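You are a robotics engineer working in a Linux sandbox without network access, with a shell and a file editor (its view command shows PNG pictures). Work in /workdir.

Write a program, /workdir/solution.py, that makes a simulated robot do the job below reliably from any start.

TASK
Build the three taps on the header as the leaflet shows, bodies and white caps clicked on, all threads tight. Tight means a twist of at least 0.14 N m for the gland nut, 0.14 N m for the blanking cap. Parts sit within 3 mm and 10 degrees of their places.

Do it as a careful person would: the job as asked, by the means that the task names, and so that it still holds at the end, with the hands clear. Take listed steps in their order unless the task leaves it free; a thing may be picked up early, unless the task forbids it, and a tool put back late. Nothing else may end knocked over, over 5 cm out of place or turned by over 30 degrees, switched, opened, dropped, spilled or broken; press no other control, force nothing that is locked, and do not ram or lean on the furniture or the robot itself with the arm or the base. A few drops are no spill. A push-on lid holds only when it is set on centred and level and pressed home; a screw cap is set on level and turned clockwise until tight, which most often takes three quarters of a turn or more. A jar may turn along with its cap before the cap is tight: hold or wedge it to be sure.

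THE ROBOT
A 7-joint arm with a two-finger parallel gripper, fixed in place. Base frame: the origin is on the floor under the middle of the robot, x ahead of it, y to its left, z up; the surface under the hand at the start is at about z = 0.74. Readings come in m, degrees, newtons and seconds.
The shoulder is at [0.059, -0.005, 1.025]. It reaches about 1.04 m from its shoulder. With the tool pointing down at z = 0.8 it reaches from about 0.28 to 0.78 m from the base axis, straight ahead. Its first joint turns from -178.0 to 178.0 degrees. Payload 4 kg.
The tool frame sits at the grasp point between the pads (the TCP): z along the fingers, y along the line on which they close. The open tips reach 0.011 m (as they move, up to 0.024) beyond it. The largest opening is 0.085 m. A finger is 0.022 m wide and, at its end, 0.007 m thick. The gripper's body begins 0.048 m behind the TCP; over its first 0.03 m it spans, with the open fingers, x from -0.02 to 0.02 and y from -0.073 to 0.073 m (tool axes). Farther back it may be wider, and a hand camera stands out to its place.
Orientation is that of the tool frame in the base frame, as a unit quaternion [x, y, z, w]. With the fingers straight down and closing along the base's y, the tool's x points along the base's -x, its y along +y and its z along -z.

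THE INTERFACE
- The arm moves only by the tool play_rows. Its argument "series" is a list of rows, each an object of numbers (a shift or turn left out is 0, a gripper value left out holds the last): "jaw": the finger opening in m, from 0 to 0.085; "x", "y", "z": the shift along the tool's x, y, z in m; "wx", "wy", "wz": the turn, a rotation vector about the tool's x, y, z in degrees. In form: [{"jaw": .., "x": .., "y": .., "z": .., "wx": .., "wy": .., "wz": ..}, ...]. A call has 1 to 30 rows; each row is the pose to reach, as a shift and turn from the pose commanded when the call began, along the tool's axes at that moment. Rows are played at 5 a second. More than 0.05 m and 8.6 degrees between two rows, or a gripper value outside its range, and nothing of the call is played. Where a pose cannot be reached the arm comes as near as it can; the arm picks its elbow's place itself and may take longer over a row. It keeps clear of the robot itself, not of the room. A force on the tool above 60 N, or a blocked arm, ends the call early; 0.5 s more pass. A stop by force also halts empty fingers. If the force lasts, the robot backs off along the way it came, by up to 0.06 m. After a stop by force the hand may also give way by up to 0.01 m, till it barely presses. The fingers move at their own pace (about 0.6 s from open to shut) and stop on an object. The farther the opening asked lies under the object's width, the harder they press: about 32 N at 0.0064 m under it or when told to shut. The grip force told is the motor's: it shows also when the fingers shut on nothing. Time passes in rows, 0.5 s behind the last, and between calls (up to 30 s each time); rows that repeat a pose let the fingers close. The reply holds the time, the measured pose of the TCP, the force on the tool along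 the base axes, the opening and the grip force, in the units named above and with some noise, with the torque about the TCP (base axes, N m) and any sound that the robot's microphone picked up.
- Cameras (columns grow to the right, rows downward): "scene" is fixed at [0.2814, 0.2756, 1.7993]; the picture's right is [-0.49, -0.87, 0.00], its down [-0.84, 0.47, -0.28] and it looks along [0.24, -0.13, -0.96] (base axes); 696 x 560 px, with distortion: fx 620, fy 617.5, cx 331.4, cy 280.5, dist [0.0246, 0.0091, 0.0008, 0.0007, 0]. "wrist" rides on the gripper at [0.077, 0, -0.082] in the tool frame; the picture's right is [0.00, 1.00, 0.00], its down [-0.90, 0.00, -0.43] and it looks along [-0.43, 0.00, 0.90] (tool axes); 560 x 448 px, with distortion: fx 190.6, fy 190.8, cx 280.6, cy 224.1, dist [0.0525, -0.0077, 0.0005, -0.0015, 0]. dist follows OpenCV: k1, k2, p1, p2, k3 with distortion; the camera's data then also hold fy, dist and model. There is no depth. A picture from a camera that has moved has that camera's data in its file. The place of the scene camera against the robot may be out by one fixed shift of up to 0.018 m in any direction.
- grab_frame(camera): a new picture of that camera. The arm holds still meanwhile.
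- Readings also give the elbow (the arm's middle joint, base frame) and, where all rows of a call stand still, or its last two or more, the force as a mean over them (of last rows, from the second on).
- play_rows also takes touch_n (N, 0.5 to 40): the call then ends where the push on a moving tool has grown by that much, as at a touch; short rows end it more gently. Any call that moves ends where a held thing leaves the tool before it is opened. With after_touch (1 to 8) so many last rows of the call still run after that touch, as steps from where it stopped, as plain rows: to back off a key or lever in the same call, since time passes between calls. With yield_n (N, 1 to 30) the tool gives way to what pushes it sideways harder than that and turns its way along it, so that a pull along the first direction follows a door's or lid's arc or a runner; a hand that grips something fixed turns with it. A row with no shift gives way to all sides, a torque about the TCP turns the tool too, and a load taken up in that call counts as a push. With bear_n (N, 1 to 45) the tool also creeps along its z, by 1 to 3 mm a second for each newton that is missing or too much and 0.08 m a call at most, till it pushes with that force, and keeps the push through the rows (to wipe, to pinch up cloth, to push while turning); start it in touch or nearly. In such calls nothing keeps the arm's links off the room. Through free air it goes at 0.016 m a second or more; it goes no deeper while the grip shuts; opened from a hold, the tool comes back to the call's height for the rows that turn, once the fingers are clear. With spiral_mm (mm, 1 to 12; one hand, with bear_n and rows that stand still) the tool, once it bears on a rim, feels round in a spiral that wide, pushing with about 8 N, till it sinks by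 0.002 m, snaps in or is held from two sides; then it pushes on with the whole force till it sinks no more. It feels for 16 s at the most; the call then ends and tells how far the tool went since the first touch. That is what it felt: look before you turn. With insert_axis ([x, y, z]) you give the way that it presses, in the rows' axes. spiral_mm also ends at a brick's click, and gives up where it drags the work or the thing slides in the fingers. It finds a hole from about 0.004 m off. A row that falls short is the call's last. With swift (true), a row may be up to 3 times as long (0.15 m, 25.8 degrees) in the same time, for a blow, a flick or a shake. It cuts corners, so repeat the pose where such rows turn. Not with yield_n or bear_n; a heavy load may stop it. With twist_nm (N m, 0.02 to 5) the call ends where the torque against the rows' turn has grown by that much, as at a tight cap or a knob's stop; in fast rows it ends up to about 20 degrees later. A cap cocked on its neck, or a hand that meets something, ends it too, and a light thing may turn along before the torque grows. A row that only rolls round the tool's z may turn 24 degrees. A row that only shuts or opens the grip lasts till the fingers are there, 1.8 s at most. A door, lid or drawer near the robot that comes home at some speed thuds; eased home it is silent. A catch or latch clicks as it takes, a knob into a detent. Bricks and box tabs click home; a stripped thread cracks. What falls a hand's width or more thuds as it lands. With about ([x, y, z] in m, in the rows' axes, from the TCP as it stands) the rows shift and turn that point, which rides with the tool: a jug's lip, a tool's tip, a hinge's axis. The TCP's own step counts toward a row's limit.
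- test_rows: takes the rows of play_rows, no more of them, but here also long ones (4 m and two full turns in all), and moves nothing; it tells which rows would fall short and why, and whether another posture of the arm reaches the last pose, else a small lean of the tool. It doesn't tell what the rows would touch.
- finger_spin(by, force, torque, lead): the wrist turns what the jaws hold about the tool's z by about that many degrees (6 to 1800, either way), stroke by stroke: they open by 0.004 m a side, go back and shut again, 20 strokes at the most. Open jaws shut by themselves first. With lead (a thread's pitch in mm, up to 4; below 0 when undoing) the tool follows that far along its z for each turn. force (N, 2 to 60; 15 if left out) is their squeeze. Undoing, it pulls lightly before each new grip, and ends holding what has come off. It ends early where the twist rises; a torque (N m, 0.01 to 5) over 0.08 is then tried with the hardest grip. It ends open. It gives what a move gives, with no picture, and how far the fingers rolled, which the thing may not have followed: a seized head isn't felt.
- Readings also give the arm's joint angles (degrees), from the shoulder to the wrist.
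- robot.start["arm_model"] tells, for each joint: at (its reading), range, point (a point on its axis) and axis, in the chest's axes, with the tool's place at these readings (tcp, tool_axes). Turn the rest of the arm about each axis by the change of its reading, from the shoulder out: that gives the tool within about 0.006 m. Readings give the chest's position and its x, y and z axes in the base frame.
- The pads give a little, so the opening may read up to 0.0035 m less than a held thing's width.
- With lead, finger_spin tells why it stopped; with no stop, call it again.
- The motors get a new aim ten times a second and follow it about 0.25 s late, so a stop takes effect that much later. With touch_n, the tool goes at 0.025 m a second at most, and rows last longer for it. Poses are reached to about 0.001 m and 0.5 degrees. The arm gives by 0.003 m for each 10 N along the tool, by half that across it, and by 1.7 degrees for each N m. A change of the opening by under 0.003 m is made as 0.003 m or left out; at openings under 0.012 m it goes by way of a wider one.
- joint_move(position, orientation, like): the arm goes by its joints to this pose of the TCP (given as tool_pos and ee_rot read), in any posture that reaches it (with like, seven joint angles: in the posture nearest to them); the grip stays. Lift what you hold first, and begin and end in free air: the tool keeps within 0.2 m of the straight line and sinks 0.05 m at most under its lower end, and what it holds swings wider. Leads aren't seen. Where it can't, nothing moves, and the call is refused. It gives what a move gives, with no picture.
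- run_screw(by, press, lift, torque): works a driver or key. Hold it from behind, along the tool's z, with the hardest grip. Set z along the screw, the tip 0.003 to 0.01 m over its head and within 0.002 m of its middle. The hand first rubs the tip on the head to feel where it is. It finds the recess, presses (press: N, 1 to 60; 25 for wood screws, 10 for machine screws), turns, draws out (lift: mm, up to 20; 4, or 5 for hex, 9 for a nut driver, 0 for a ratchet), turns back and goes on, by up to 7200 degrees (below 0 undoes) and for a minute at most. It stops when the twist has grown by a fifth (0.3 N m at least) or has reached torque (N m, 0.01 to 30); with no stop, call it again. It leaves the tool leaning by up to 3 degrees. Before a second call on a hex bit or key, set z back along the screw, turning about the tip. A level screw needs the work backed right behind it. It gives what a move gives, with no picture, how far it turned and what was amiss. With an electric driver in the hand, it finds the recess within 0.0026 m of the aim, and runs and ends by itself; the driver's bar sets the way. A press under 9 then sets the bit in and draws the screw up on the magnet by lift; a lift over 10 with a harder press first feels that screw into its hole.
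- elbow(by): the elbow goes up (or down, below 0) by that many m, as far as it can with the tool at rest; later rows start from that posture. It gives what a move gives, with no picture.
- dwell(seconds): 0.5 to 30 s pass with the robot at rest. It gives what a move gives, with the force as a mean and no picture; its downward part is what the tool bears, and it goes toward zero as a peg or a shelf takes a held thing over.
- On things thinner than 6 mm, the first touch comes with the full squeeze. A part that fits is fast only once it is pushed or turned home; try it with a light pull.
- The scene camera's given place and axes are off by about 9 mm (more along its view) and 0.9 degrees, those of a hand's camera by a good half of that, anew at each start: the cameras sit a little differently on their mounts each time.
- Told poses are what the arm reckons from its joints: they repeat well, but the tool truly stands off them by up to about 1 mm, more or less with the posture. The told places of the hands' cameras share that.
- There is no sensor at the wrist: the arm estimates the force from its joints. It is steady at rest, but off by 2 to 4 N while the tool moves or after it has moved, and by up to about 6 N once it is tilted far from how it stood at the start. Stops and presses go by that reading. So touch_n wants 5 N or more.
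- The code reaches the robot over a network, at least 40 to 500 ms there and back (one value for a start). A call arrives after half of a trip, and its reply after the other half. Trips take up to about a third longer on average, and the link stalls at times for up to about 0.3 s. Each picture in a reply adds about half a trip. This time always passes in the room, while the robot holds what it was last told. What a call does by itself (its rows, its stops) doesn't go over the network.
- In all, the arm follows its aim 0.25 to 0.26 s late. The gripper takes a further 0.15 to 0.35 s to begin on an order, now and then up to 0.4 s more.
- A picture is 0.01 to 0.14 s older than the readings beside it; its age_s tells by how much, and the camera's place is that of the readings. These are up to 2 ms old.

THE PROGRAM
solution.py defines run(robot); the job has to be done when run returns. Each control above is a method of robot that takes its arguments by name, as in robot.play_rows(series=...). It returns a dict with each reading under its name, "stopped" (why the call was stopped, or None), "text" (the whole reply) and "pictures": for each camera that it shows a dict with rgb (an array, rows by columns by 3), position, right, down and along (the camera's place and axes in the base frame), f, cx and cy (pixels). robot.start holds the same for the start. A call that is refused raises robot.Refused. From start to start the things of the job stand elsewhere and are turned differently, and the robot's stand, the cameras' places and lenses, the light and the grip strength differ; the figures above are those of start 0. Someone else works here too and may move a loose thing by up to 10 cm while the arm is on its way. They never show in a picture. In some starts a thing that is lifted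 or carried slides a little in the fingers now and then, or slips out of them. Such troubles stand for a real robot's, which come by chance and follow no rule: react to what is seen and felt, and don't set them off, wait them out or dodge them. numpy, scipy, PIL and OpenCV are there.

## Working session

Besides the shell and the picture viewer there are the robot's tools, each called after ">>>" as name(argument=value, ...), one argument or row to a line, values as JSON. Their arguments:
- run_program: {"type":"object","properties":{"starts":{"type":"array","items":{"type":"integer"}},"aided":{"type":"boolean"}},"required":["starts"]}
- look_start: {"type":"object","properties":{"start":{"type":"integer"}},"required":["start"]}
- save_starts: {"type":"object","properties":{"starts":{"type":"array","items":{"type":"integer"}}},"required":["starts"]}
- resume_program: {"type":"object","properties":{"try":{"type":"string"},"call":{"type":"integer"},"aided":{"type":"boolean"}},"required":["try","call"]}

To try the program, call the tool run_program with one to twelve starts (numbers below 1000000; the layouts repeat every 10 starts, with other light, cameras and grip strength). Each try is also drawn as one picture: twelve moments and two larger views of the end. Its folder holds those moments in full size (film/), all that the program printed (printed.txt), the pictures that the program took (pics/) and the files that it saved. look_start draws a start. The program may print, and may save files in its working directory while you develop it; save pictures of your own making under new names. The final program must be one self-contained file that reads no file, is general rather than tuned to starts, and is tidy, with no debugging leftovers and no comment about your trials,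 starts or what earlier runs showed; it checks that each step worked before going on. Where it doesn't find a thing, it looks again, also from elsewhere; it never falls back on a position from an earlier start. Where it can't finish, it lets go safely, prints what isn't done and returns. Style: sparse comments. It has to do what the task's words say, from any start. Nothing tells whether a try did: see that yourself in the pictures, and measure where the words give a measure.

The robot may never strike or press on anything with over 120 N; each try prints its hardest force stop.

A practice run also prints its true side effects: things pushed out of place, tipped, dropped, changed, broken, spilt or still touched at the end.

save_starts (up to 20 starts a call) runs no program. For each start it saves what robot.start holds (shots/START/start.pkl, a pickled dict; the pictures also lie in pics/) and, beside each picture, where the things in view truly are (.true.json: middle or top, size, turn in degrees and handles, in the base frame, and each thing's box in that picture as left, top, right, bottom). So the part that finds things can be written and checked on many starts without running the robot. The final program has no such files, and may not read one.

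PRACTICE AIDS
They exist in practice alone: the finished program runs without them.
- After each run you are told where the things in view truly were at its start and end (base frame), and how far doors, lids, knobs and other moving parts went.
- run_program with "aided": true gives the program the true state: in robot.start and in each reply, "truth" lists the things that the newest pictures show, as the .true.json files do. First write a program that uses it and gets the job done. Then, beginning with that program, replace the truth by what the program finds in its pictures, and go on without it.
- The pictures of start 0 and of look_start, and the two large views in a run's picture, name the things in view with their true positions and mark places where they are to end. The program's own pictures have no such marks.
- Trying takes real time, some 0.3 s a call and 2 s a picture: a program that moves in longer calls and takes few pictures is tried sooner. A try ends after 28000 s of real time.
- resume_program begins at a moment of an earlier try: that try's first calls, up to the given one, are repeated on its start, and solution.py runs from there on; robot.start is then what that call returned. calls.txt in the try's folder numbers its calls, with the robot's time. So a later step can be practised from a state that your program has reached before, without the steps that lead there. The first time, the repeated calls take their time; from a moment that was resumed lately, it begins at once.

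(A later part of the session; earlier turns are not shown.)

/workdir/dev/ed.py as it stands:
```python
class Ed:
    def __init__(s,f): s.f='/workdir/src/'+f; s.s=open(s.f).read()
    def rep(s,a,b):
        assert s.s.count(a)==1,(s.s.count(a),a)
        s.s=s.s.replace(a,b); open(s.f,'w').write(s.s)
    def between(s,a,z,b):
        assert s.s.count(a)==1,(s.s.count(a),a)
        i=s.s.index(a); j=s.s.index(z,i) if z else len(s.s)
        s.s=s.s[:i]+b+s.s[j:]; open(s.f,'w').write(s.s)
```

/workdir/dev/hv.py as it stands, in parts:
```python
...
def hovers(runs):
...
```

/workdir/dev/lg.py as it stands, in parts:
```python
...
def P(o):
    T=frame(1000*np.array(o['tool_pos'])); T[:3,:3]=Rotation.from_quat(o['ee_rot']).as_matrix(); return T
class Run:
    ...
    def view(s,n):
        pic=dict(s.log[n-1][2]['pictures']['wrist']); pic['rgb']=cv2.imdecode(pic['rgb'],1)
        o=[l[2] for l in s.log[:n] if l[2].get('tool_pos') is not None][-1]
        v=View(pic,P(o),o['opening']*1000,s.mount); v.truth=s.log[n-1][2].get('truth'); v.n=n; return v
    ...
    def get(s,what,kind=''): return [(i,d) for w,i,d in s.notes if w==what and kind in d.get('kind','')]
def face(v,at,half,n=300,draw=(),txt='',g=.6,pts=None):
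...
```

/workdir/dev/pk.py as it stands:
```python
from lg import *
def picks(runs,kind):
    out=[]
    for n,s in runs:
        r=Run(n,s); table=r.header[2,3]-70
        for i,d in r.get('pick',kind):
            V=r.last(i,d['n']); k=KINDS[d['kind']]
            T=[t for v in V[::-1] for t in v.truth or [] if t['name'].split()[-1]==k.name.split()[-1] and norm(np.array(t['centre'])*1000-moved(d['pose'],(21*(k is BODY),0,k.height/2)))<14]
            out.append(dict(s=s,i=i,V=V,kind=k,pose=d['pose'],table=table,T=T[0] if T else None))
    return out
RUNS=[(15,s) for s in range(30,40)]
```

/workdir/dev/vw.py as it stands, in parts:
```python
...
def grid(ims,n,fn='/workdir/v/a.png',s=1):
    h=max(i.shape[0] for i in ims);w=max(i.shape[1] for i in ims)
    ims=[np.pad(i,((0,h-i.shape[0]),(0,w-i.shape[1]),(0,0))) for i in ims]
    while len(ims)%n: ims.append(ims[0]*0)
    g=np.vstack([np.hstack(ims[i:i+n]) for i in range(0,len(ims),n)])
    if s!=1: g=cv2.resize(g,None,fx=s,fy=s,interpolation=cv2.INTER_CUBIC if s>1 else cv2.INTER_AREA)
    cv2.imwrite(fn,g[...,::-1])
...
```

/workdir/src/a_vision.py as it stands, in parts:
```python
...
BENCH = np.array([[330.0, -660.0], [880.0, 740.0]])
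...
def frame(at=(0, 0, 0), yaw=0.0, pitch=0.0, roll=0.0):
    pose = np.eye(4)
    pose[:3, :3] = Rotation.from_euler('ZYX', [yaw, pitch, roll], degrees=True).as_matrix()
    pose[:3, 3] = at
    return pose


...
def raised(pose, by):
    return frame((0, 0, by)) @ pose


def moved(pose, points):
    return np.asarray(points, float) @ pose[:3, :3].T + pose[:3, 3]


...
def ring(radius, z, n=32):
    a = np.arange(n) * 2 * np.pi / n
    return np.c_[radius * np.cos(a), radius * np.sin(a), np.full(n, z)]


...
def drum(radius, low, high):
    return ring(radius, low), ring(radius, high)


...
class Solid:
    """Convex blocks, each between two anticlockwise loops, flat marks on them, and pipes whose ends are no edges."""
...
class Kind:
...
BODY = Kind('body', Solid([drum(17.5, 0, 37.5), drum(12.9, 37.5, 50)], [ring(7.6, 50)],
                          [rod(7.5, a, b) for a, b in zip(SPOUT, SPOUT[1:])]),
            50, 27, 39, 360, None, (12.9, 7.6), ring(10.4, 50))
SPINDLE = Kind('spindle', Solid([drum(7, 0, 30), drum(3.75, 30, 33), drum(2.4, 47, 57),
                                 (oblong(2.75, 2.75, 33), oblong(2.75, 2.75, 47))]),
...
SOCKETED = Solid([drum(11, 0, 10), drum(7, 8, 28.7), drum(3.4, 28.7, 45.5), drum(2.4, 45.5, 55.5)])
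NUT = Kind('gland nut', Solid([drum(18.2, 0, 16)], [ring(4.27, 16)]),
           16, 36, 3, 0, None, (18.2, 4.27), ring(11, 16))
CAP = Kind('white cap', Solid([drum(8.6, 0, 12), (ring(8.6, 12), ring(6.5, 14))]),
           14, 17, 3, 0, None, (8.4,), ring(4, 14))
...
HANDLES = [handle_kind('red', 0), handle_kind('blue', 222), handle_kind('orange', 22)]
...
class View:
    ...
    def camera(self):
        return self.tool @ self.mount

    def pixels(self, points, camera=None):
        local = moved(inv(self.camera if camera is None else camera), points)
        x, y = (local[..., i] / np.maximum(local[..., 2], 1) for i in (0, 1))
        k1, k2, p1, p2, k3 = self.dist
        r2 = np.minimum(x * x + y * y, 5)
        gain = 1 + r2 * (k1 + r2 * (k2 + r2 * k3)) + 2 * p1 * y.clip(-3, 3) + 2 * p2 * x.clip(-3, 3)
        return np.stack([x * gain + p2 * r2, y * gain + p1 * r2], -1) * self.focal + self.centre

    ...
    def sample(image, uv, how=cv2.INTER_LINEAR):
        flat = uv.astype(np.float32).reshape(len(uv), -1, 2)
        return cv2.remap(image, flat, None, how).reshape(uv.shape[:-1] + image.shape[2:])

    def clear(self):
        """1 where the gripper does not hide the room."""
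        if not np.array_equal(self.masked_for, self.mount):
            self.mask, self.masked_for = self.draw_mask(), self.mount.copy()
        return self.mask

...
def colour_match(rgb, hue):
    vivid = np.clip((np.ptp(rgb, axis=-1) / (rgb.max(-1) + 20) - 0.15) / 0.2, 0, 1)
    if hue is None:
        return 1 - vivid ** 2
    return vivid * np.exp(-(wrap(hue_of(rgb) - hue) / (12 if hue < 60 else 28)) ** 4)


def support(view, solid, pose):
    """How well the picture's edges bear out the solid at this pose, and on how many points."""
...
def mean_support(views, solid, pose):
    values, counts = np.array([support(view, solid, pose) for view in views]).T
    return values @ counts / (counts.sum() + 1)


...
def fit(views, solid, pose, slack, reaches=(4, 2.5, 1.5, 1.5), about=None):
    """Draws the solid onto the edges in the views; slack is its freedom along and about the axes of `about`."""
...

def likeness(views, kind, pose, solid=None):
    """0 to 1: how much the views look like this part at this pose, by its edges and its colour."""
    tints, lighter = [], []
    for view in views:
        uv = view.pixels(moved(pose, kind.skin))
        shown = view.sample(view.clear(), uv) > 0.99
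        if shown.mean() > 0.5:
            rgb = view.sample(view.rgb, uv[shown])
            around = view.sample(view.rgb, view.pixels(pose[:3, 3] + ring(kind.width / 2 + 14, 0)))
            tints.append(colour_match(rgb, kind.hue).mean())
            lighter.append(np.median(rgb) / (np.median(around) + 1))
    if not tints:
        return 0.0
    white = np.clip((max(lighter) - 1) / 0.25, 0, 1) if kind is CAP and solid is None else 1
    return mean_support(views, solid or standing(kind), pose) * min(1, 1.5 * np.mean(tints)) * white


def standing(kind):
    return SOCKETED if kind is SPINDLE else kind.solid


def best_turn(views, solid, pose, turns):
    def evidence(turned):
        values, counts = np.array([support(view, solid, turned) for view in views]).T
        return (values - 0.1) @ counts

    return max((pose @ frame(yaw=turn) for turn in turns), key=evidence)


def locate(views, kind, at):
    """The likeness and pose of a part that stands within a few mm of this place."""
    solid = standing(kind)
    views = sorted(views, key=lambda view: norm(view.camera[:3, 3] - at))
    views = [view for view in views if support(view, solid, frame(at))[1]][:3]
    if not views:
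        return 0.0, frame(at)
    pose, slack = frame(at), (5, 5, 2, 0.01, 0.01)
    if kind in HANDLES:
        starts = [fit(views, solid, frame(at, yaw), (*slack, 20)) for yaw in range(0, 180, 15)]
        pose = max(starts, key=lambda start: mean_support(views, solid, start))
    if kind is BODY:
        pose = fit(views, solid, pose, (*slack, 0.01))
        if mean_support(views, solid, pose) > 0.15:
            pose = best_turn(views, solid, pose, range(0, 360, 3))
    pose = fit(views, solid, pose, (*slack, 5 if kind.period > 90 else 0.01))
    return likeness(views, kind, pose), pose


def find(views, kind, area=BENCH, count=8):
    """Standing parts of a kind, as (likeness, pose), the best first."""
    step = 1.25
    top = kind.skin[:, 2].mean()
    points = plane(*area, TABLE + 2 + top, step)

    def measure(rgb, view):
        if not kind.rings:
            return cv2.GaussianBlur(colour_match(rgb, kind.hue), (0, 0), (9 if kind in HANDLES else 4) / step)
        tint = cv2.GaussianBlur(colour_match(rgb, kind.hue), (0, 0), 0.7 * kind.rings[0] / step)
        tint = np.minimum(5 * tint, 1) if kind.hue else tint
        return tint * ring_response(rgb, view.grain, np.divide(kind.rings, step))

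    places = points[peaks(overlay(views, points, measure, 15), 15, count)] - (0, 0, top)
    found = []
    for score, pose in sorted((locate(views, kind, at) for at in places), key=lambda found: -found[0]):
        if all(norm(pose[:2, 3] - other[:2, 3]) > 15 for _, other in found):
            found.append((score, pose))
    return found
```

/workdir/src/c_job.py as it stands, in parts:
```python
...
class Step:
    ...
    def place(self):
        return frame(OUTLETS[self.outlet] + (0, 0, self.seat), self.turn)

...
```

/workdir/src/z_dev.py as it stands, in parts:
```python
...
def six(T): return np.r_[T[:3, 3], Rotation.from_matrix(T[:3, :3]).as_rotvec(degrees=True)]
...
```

View /workdir/v/a.png

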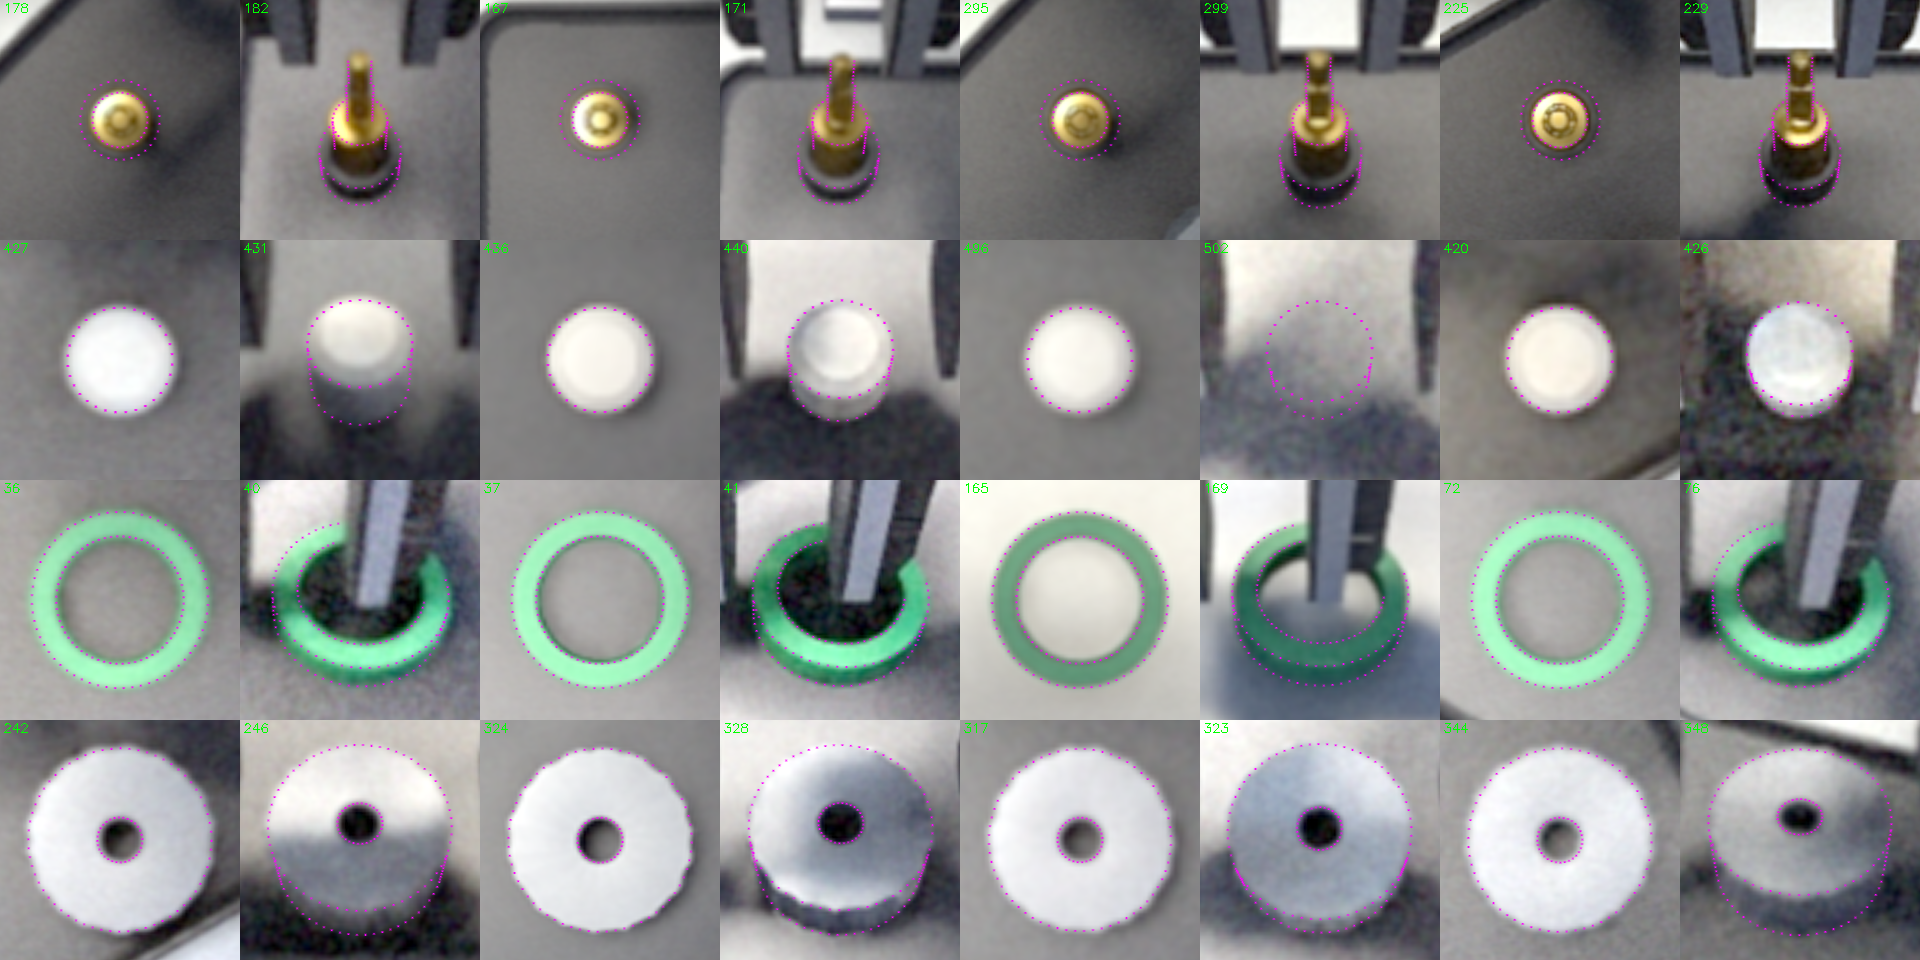

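```bash
cd /workdir; dev/st 015 39 'white cap on the HOT' 14 150; dev/st 015 32 'white cap on the RINSE' 6 200;  dev/st 015 38 'white cap on the HOT' 16 170; dev/st 015 37 'white cap on the HOT' 16 170; cd dev; cat > a.py <<'E'
from lg import *
ims=[]
for s,at in ((32,(695,-141)),(35,(704,-184)),(36,(700,-143)),(38,(728,41)),(38,(429,217)),(39,(751,-124))):
    r=Run(15,s); at=np.array([*at,747.])
    C=[(i,(P([l[2] for l in r.log[:i] if l[2].get('tool_pos') is not None][-1])@r.mount)[:3,3]) for i in r.pics]
    far=sorted([c for c in C[-14:] if c[1][2]>1000],key=lambda c:norm(c[1]-at))[:3]
    near=sorted([c for c in C if c[0]>(470 if at[0]<500 else 0)],key=lambda c:norm(c[1]-at-(0,0,150)))[:3]
    low=[i for i,d in r.get('pick','white') if norm(d['pose'][:3,3]-at)<15][:2]
    for i in ([c[0] for c in far+near]+low+[near[0][0]]*2)[:8]: ims.append(face(r.view(i),at,45,240,g=1))
grid(ims,8)
E
python a.py
```

```text
  step =========== white cap on the HOT outlet t=1042 #487
  sight #489 0.14[ 752.3 -122.5  740.1] 0.69[ 785.4 -121.   738.6] 0.16[ 754.3 -124.4  741.9]
  stock bla0.79(745,307) whi0.73(752,-82) whi0.73(751,-125) whi0.72(785,-121)
  sight #503 0.20[751.9 -81.9 739.4] 0.15[754.3 -82.9 741.2] 0.00[725.4 -51.4 742.3]
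  stock bla0.79(745,307) whi0.71(751,-82) whi0.70(751,-125) whi0.69(784,-121)
  sight #529 0.38[ 785.1 -121.2  740.9] 0.00[ 753.6 -150.3  743.4] 0.00[ 751.6 -125.6  740.6]
  plan cost 1.3 psi 30 lean 10 w 17 crowd 0.0
  pick #533 0.00 [ 785.  -121.   740.7    0.    -0.     0. ] TRUE[ 751. -124.  747.] y-176.0 t0 TRUE[ 785. -120.  747.] y-176.0 t0
white cap on the HOT outlet: the white cap is no longer there
  trouble t=1120 #533 p=[ 782.9 -122.   788.6] psi=30 F=[-1.2  0.   0.9] Mz=-0.25 op=26.9 gf=0.0 
  sight #537 0.37[ 784.6 -120.9  740.2] 0.00[ 751.2 -125.4  740.3] 0.00[ 756.8 -154.6  741.8]
  plan cost 1.3 psi 30 lean 10 w 17 crowd 0.0
  pick #541 0.00 [ 784.7 -121.1  740.2    0.    -0.     0. ] TRUE[ 751. -124.  747.] y-176.0 t0 TRUE[ 785. -120.  747.] y-176.0 t0
white cap on the HOT outlet: the white cap is no longer there
  step =========== white cap on the RINSE outlet t=996 #494
  sight #496 0.12[ 694.1 -142.5  738.7] 0.07[ 696.7 -141.5  741. ] 0.02[ 686.8 -127.6  742. ]
  stock bla0.74(558,396) whi0.54(694,-142)
  sight #510 0.20[ 694.3 -142.6  739.5] 0.11[ 696.8 -142.2  740.8] 0.00[ 689.3 -110.1  742.2]
  stock bla0.74(557,396) whi0.56(695,-142)
  sight #537 0.26[ 694.1 -142.6  738.5] 0.25[ 694.1 -142.6  740.2] 0.00[ 651.9 -169.1  742.1]
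  step =========== white cap on the HOT outlet t=874 #451
  sight #453 0.89[ 688.6 -114.9  743.8] 0.90[ 688.5 -114.9  742.9] 0.00[690.2 -98.1 742.1]
  plan cost 0.0 psi -110 lean 0 w 17 crowd 0.0
  pick #457 0.77 [ 688.6 -114.9  743.8   -0.    -0.     0. ] TRUE[ 689. -115.  751.] y105.0 t0
  gripped t=887 #460 p=[ 688.  -114.5  770.6] psi=-110 F=[ 1.4  1.9 -0.4] Mz=-0.05 op=16.6 gf=26.0 
  hover #463 psi -80 dH [ 0.1 -0.4 -0. ] 0.55 dG [ 1.3  0.1 -9.8 -0.  -1.8 -0. ] [0.17, 0.2, 0.33, 0.37] mid [590.6 226.9 882.9] 
white cap on the HOT outlet: it has slid in the fingers
  trouble t=893 #463 p=[590.3 228.1 912.9] psi=-80 F=[ 0.   0.6 -1.6] Mz=-0.1 op=16.6 gf=26.1 
  set down t=903 #467 p=[430.5 217.8 771.1] psi=25 F=[-0.1  1.9  2.8] Mz=0.16 op=16.6 gf=25.6  room=80.00
  sight #471 0.00[428.3 216.7 738.9] 0.00[428.3 216.7 740.2] 0.00[444.1 185.1 741.8]
  stock bla0.78(613,395) whi0.71(790,46) whi0.71(727,41) whi0.37(577,27)
  sight #485 0.33[791.   46.8 739.8] 0.33[791.   46.9 741.1] 0.00[758.9   4.1 742.2]
  plan cost 1.3 psi 20 lean 5 w 17 crowd 0.0
  pick #489 0.63 [791.   46.7 739.3  -0.   -0.   -0. ] TRUE[791.  47. 747.] y25.0 t0
  gripped t=938 #492 p=[789.7  46.5 767.2] psi=20 F=[-0.4  0.9 -0.2] Mz=0.01 op=16.6 gf=25.5 
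  hover #495 psi -85 dH [-0.1 -0.  -0.1] 0.52 dG [-0.1 -0.  -0.   0.  -0.1 -0. ] [0.44, 0.44, 0.31, 0.31] mid [589.5 227.1 893.5] TRUE[590. 227. 894.] y-80.0 t0
  step =========== white cap on the HOT outlet t=814 #418
  sight #420 0.85[ 793.7 -335.7  743.5] 0.86[ 793.7 -335.7  742.3] 0.00[ 764.9 -341.4  742. ]
  plan cost 2.7 psi 0 lean 25 w 17 crowd 0.5
  pick #426 0.74 [ 793.7 -335.6  743.2    0.    -0.     0. ] TRUE[ 794. -336.  751.] y-26.0 t0
  gripped t=830 #429 p=[ 787.9 -335.9  773.5] psi=0 F=[-1.9 -0.8  0.3] Mz=0.18 op=16.8 gf=25.5 
  hover #433 psi -3 dH [-0.2 -0.2  0. ] 0.52 dG [-1.2 -0.1 -5.7 -0.4  7.  -0. ] [0.35, 0.36, 0.64, 0.63] mid [520.1  44.8 888.3] TRUE[521.  45. 895.] y-29.0 t0
white cap on the HOT outlet: it has slid in the fingers
  trouble t=839 #433 p=[514.4  45.1 916.7] psi=-3 F=[-0.9 -0.4 -0.6] Mz=0.07 op=16.8 gf=25.6 
Stopped: the arm fell short of its aim
    # 437 ['heard: thud']
```

View /workdir/v/a.png

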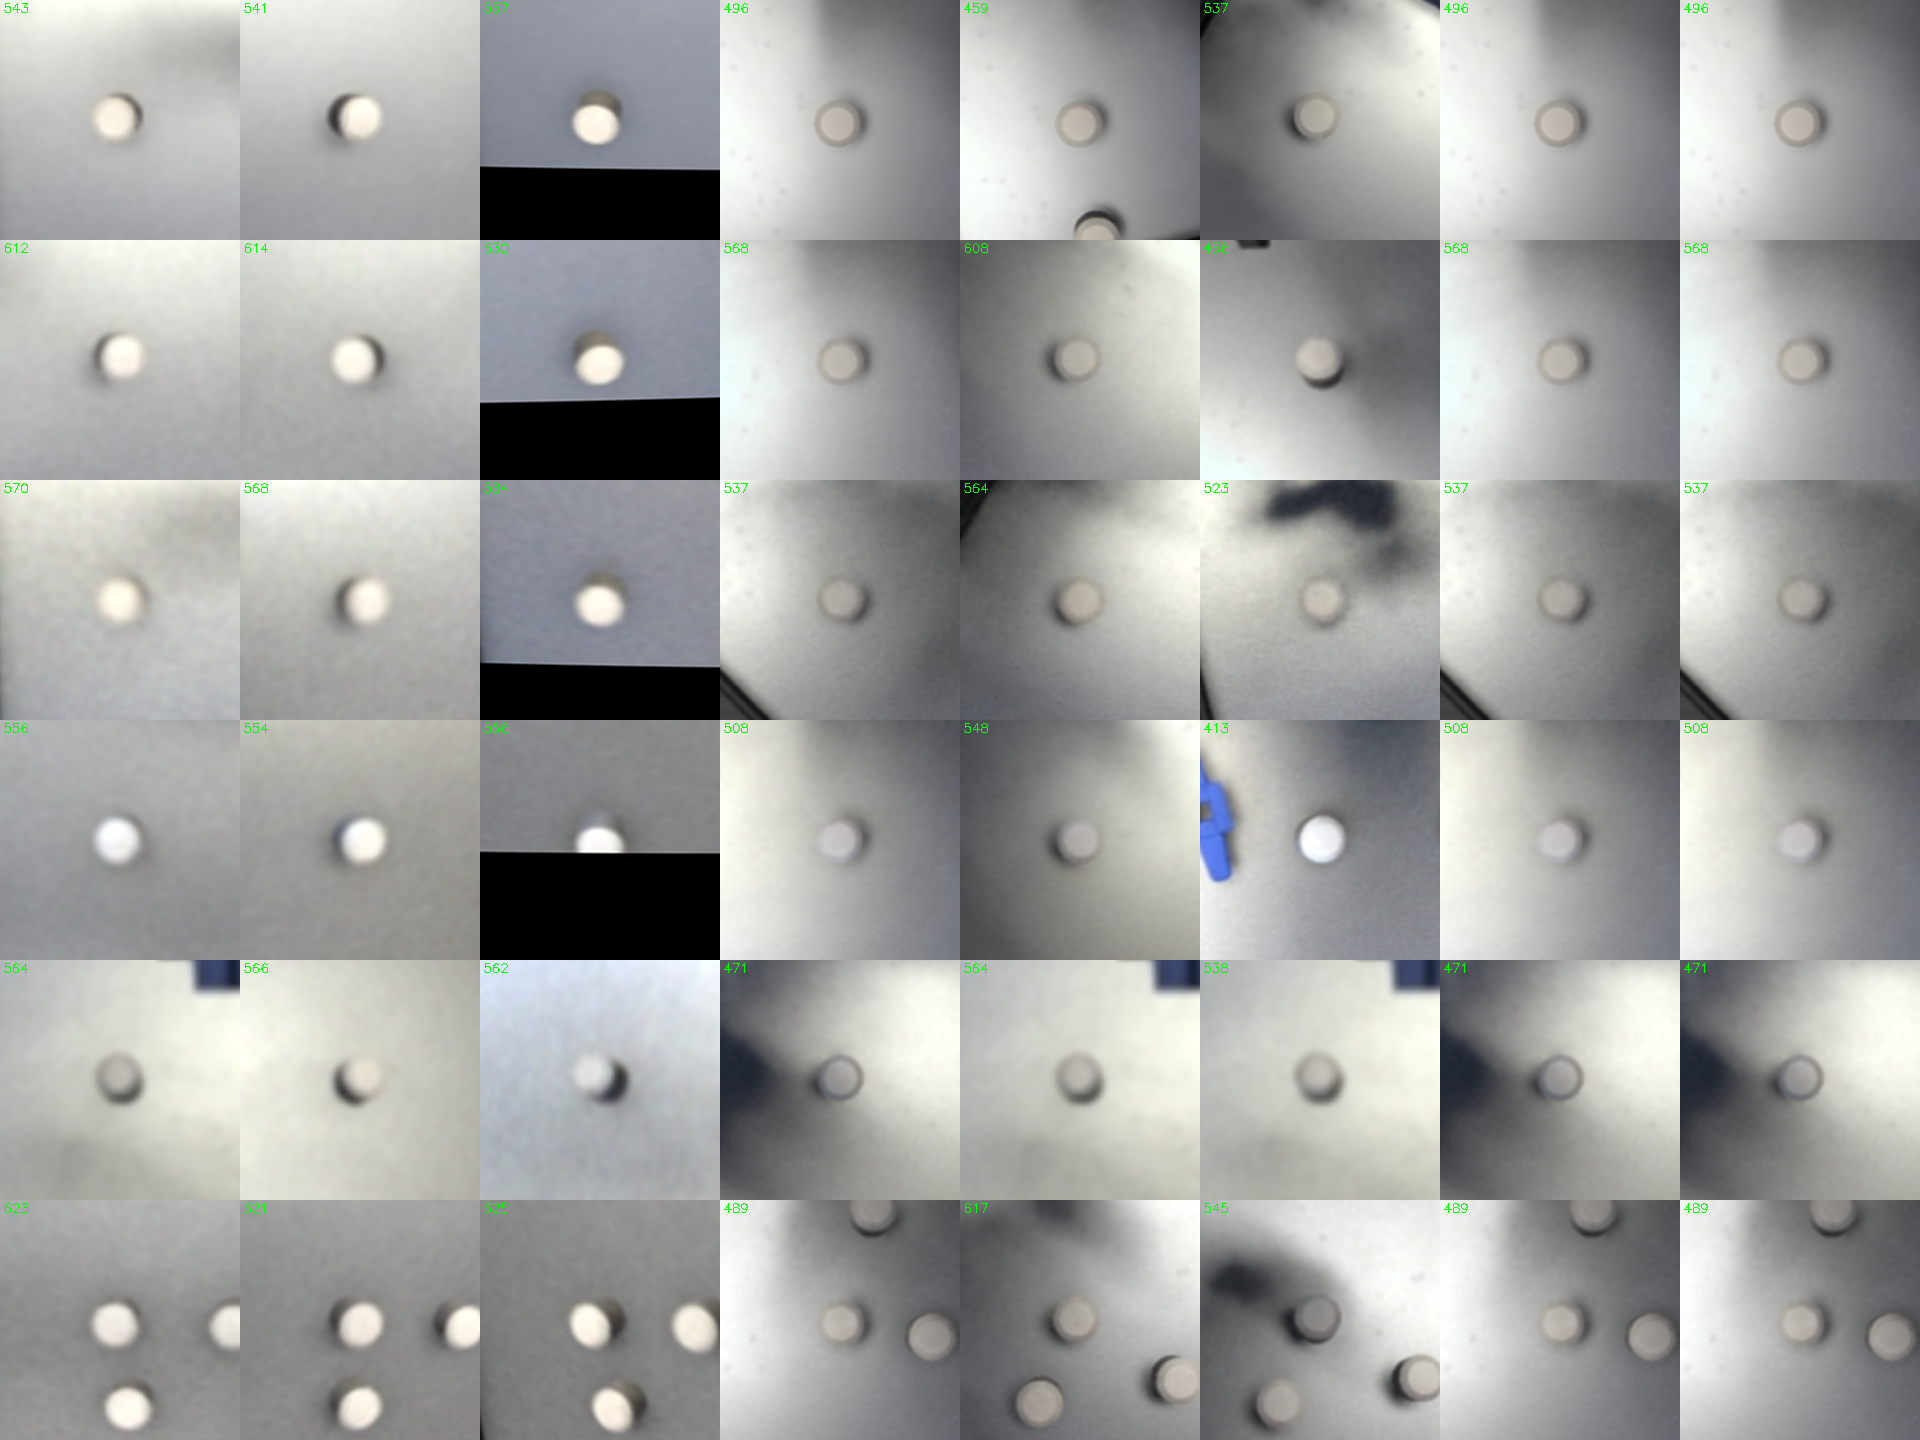

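```bash
cd /workdir; dev/st 015 38 'nut on the RINSE' 70 130 | grep -E 'stroke|tight|slack|inspect' | head -42; cd dev; cat > a.py <<'E'
from hv import *
r=Run(15,37)
for i in range(434,439):
    n,k,o=r.log[i-1]
    if n=='play_rows': print(i,six(P(o)),o['joint angles'],[l for l in o['text'].splitlines() if 'short' in l])
H=[h for h in hovers([(15,s) for s in range(30,40)]) if h['kind'] is CAP]
grid([face(h['v'],moved(h['v'].tool@h['meas'],(0,0,5)),24,240,[(CAP.solid,h['v'].tool@h['meas'])],txt=f"{h['s']} {mean_support([h['v']],CAP.solid,h['v'].tool@h['meas']):.2f}") for h in H],8)
E
python a.py
```

```text
  inspect #335 0.60 gap 6.2 turn -0.0 TRUE[590.  76. 847.] y93.0 t0
  stroke t=651 #340 p=[589.7  76.2 863.7] psi=-112 F=[2.1 0.4 0.4] Mz=-0.06 op=36.6 gf=38.9  stiff=False
  stroke t=665 #342 p=[589.8  76.5 862.4] psi=-112 F=[2.  3.2 0. ] Mz=-0.01 op=35.5 gf=42.3  stiff=False
  stroke t=679 #344 p=[589.7  75.8 861.4] psi=-112 F=[ 1.3  3.1 -0.5] Mz=0.03 op=36.3 gf=36.2  stiff=False
  stroke t=692 #346 p=[589.7  75.7 859.7] psi=-112 F=[ 1.8  2.  -1.5] Mz=-0.04 op=36.6 gf=36.6  stiff=False
  stroke t=703 #348 p=[589.4  75.8 860. ] psi=14 F=[0.6 1.9 0.5] Mz=-0.33 op=35.2 gf=40.6  stiff=True
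  tighten t=704 #349 p=[589.4  75.8 860. ] psi=12 F=[ 0.9  1.2 -0.4] Mz=0.1 op=35.2 gf=41.0 
  tighten t=705 #350 p=[589.4  75.8 860. ] psi=9 F=[ 0.7  1.  -0.2] Mz=0.07 op=35.2 gf=40.6 
  slack t=706 #351 p=[589.4  75.8 860. ] psi=8 F=[ 0.6  1.1 -0.1] Mz=-0.16 op=45.5 gf=0.1 
  stroke t=712 #353 p=[589.5  76.5 859.3] psi=122 F=[ 1.4  2.4 -0.5] Mz=-0.36 op=35.9 gf=33.1  stiff=True
  tighten t=713 #354 p=[589.5  76.5 859.3] psi=120 F=[ 0.3  1.4 -0.3] Mz=0.02 op=35.9 gf=41.7 
  tighten t=714 #355 p=[589.7  76.8 859.5] psi=117 F=[1.7 1.4 0.2] Mz=0.05 op=35.9 gf=41.4 
  slack t=716 #356 p=[589.8  76.6 859.5] psi=116 F=[1.8 1.2 0.1] Mz=-0.08 op=44.8 gf=0.1 
  stroke t=719 #358 p=[590.   75.9 858.9] psi=124 F=[0.9 2.8 0.9] Mz=-0.33 op=35.9 gf=35.5  stiff=True
  tighten t=720 #359 p=[590.   76.  858.9] psi=121 F=[-0.4  1.2 -0.8] Mz=0.01 op=35.5 gf=34.0 
  tighten t=722 #360 p=[590.   75.9 858.9] psi=119 F=[ 0.1  1.4 -1. ] Mz=0.08 op=35.5 gf=40.9 
  slack t=723 #361 p=[590.1  75.9 859. ] psi=118 F=[ 0.2  1.6 -1.1] Mz=-0.13 op=45.5 gf=0.0 
  stroke t=726 #363 p=[589.6  76.2 858.8] psi=120 F=[1.8 4.  1.4] Mz=-0.43 op=35.9 gf=32.9  stiff=True
  tighten t=728 #364 p=[589.7  76.3 858.8] psi=117 F=[2.1 2.3 0.5] Mz=-0.17 op=35.5 gf=40.2 
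  tighten t=729 #365 p=[589.6  76.4 858.8] psi=115 F=[2.3 1.8 1. ] Mz=0.04 op=35.5 gf=39.0 
  slack t=731 #366 p=[589.6  76.4 858.9] psi=114 F=[2.  1.6 1.1] Mz=-0.15 op=45.5 gf=0.0 
gland nut on the RINSE outlet: it does not get tight
  inspect #372 0.60 gap 1.3 turn -0.0 TRUE[590.  76. 841.] y95.0 t0
  stroke t=756 #377 p=[588.9  77.  866.5] psi=124 F=[-1.   4.8  1.5] Mz=-0.35 op=36.3 gf=34.8  stiff=True
  tighten t=758 #378 p=[589.3  76.5 866.5] psi=122 F=[-1.5  4.3 -0.3] Mz=-0.08 op=35.9 gf=41.9 
  tighten t=759 #379 p=[589.8  76.  866.5] psi=119 F=[ 0.9  1.9 -0.6] Mz=0.0 op=35.5 gf=40.8 
  slack t=760 #380 p=[589.8  76.  866.5] psi=119 F=[ 1.2  1.4 -0.5] Mz=-0.17 op=45.5 gf=0.0 
  stroke t=764 #382 p=[590.3  74.6 864.2] psi=110 F=[0.6 2.8 0.7] Mz=-0.12 op=35.2 gf=40.8  stiff=True
  tighten t=765 #383 p=[590.1  74.8 864.2] psi=109 F=[1.8 1.1 0.5] Mz=0.7 op=35.2 gf=41.6 
  tighten t=766 #384 p=[590.  75. 864.] psi=106 F=[0.1 1.6 0.6] Mz=0.95 op=35.9 gf=42.3 
  slack t=768 #385 p=[590.4  74.4 864. ] psi=105 F=[0.5 1.2 0.4] Mz=-0.05 op=44.8 gf=0.0 
  inspect #389 0.58 gap 1.2 turn -0.0 TRUE[590.  76. 841.] y93.0 t0
  inspect #411 0.59 gap -0.9 turn 0.1 TRUE[590. 228. 856.] y-90.0 t0
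  inspect #429 0.54 gap 0.5 turn -0.1 TRUE[590. 152. 856.] y-90.0 t0
  inspect #447 0.59 gap -0.3 turn -0.5 TRUE[590.  76. 856.] y90.0 t0
434 [ 380.    45.   959.6 -179.2   -0.   -15.7] [-51.6, 49.7, -108.9, 121.9, 56.5, 79.7, -75.7] []
436 [ 391.    61.4  912.5 -168.3  -20.9  -46.2] [-56.0, 48.9, -105.7, 144.8, 87.4, 59.3, -88.5] ['out of reach, approached as far as the arm can: row 5 (row 5: joint 4 at its end (1 is at the shoulder); short by 0.027 m and 1.0 degrees)']
437 [ 391.1   61.4  912.6 -168.3  -20.9  -46.2] [-56.0, 49.0, -105.7, 144.8, 87.3, 59.3, -88.5] []
438 [ 391.4   61.6  972.3 -168.3  -20.9  -46.2] [-63.9, 46.8, -118.8, 137.1, 72.1, 63.1, -75.1] []
```

View /workdir/v/a.png

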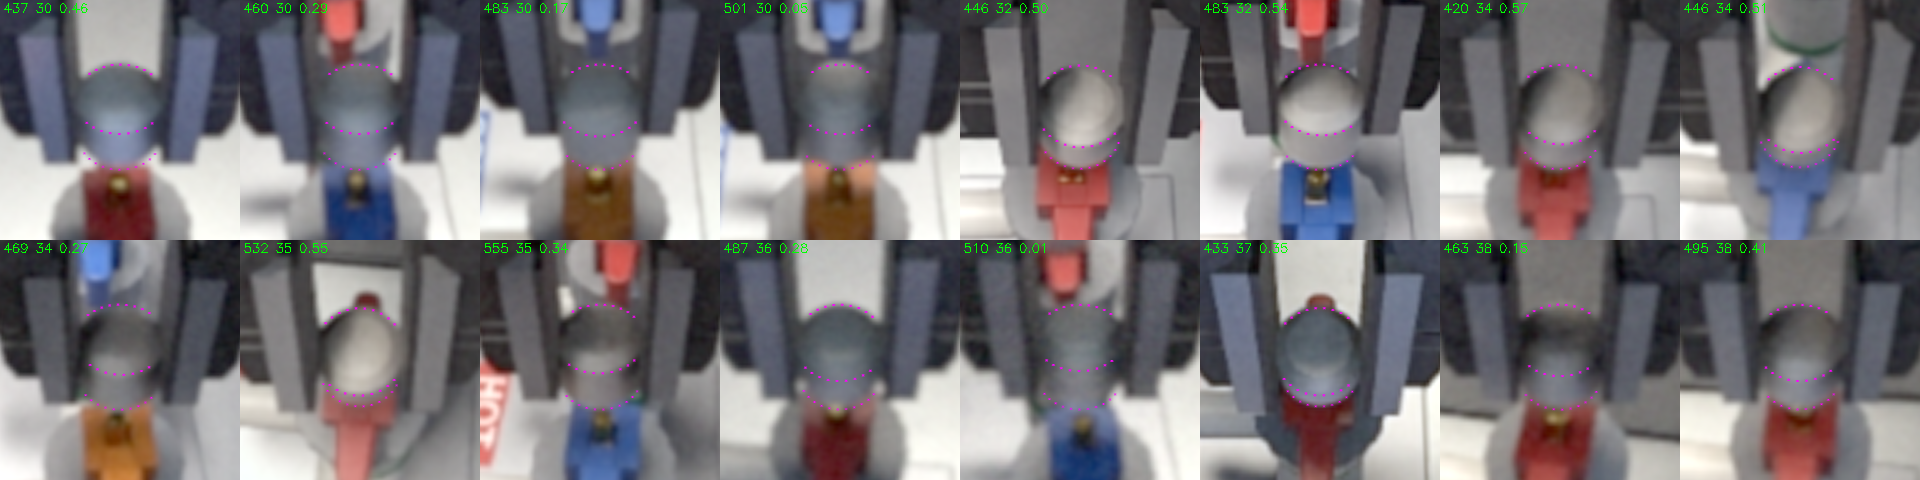

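```bash
cd /workdir/dev && python - <<'E'
from ed import Ed
v=Ed('a_vision.py')
v.between("SPINDLE = Kind(","NUT = Kind",'''STEM = [drum(3.1, 30, 47), drum(2.5, 47, 57)]
SPINDLE = Kind('spindle', Solid([drum(6.9, 0, 30)], [], STEM),
               57, 5.5, 34.5, 90, 42, (), np.array([(0, 0, z) for z in range(18, 55, 2)]))
SOCKETED = Solid([], [ring(6.9, 30)], [drum(6.9, 13, 30), *STEM])
''')
v.rep("Solid([drum(18.2, 0, 16)], [ring(4.27, 16)])","Solid([drum(18.2, 0, 16)], [ring(4.4, 16)])")
v.rep("(18.2, 4.27)","(18.2, 4.4)")
v.rep("Solid([drum(8.6, 0, 12), (ring(8.6, 12), ring(6.5, 14))])","Solid([drum(8.5, 0, 12.3), (ring(8.5, 12.3), ring(6.5, 14))])")
v.between("def likeness(","def standing",'''def skin_colours(views, kind, pose):
    for view in views:
        uv = view.pixels(moved(pose, kind.skin))
        shown = view.sample(view.clear(), uv) > 0.99
        if shown.mean() > 0.5:
            yield view, view.sample(view.rgb, uv[shown])


def likeness(views, kind, pose, solid=None):
    """0 to 1: how much the views look like this part at this pose, by its edges and its colour."""
    tints = [colour_match(rgb, kind.hue).mean() for _, rgb in skin_colours(views, kind, pose)]
    return mean_support(views, solid or standing(kind), pose) * min(1, 1.5 * np.mean(tints or 0))


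''')
v.between("def locate(","def find(",'''def settle(views, kind, pose, floors):
    """Fits a part that rests on one of these floors; its likeness and pose."""
    slack = 3, 3, 0.01, 0.01, 0.01, 5 if kind.period > 90 else 0.01
    poses = [fit(views, standing(kind), raised(pose, floor - pose[2, 3]), slack) for floor in floors]
    return max(((likeness(views, kind, pose), pose) for pose in poses), key=lambda found: found[0])


def locate(views, kind, at, floors):
    """The likeness and pose of a part that rests within a few mm of this place."""
    solid, at = standing(kind), np.r_[at[:2], floors[0] + 2]
    views = sorted(views, key=lambda view: norm(view.camera[:3, 3] - at))
    views = [view for view in views if support(view, solid, frame(at))[1]][:3]
    if not views:
        return 0.0, frame(at)
    pose, slack = frame(at), (5, 5, 2, 0.01, 0.01)
    if kind in HANDLES:
        starts = [fit(views, solid, frame(at, yaw), (*slack, 20)) for yaw in range(0, 180, 15)]
        pose = max(starts, key=lambda start: mean_support(views, solid, start))
    if kind is BODY:
        pose = fit(views, solid, pose, (*slack, 0.01))
        if mean_support(views, solid, pose) > 0.15:
            pose = best_turn(views, solid, pose, range(0, 360, 3))
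    return settle(views, kind, pose, floors)


''')
v.rep("def find(views, kind, area=BENCH, count=8):","def find(views, kind, floors, area=BENCH, count=8):")
v.rep("locate(views, kind, at) for at","locate(views, kind, at, floors) for at")
E
cat > a.py <<'E'
from pk import *
import collections
D=collections.defaultdict(list)
for d in picks(RUNS,''):
    if not d['T']: continue
    k=d['kind']; F=d['table']+np.array([0,4,10.5]); c=np.array(d['T']['centre'])*1000
    at=d['V'][0].camera[:3,3] if norm(d['V'][0].camera[:2,3]-d['pose'][:2,3])<6 else d['pose'][:3,3]
    s1,p=locate(d['V'][:1],k,at,F); s2,p=settle(d['V'],k,p,F); s3=likeness(d['V'][-1:],k,p)
    e=moved(p,(21*(k is BODY),0,k.height/2))-c+(0,0,740-d['table'])
    if abs(e).max()>1.8 or s3<.3: print(d['s'],d['i'],k.name,e,round(s1,2),round(s2,2),round(s3,2))
    else: D[k.name].append([s1,s2,s3,*e])
np.set_printoptions(precision=2)
for k,d in D.items(): print(k,len(d),np.min(d,0)[:3],np.mean(d,0),np.std(d,0)[3:])
E
time python a.py
```

```text
32 380 red handle [-0.9 -2.7  0. ] 0.64 0.59 0.58
32 418 orange handle [-0.8 -2.   0. ] 0.76 0.65 0.64
32 440 white cap [-1.1 -1.8 -0. ] 0.87 0.72 0.62
35 179 spindle [ 0.1 -0.1 -3.5] 0.38 0.21 0.21
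35 187 spindle [ 1.1  0.3 -3.5] 0.35 0.17 0.13
35 195 spindle [ 0.7  0.5 -3.5] 0.32 0.18 0.14
35 203 spindle [ 0.   0.7 -3.5] 0.37 0.24 0.23
35 211 spindle [ 0.7 -0.8  0.5] 0.36 0.2 0.14
35 237 spindle [ 2.8 -1.8  7. ] 0.37 0.17 0.06
35 245 spindle [3.2 0.1 7. ] 0.36 0.16 0.04
35 253 spindle [2.9 1.1 7. ] 0.33 0.17 0.05
35 261 spindle [ 2.9 -1.7  7. ] 0.34 0.14 0.06
35 502 white cap [-0.3 -1.  -0. ] 0.89 0.56 0.03
36 395 red handle [ 0.3  0.4 -0. ] 0.61 0.2 0.0
seal 35 [0.73 0.56 0.35] [ 0.81  0.73  0.65  0.01 -0.28  0.  ] [0.47 0.54 0.  ]
body 19 [0.65 0.58 0.45] [ 0.78  0.66  0.58  0.12 -0.23 -0.1 ] [0.61 0.46 0.31]
spindle 30 [0.   0.36 0.36] [ 0.66  0.52  0.44 -0.13 -0.08  0.5 ] [0.34 0.47 0.  ]
gland nut 17 [0.56 0.6  0.45] [ 0.77  0.69  0.64 -0.13 -0.18  0.  ] [0.55 0.65 0.  ]
red handle 7 [0.62 0.57 0.49] [ 0.69  0.61  0.56 -0.09  0.05  0.  ] [0.25 0.69 0.  ]
blue handle 8 [0.61 0.55 0.47] [ 0.7   0.61  0.56 -0.06 -0.06  0.  ] [0.44 0.71 0.  ]
orange handle 7 [0.67 0.6  0.55] [0.71 0.65 0.61 0.   0.16 0.  ] [0.34 0.46 0.  ]
white cap 16 [0.33 0.43 0.49] [ 0.64  0.62  0.6  -0.03 -0.29  0.  ] [0.32 0.69 0.  ]
real	0m36.049s
user	0m33.860s
sys	0m1.880s
```

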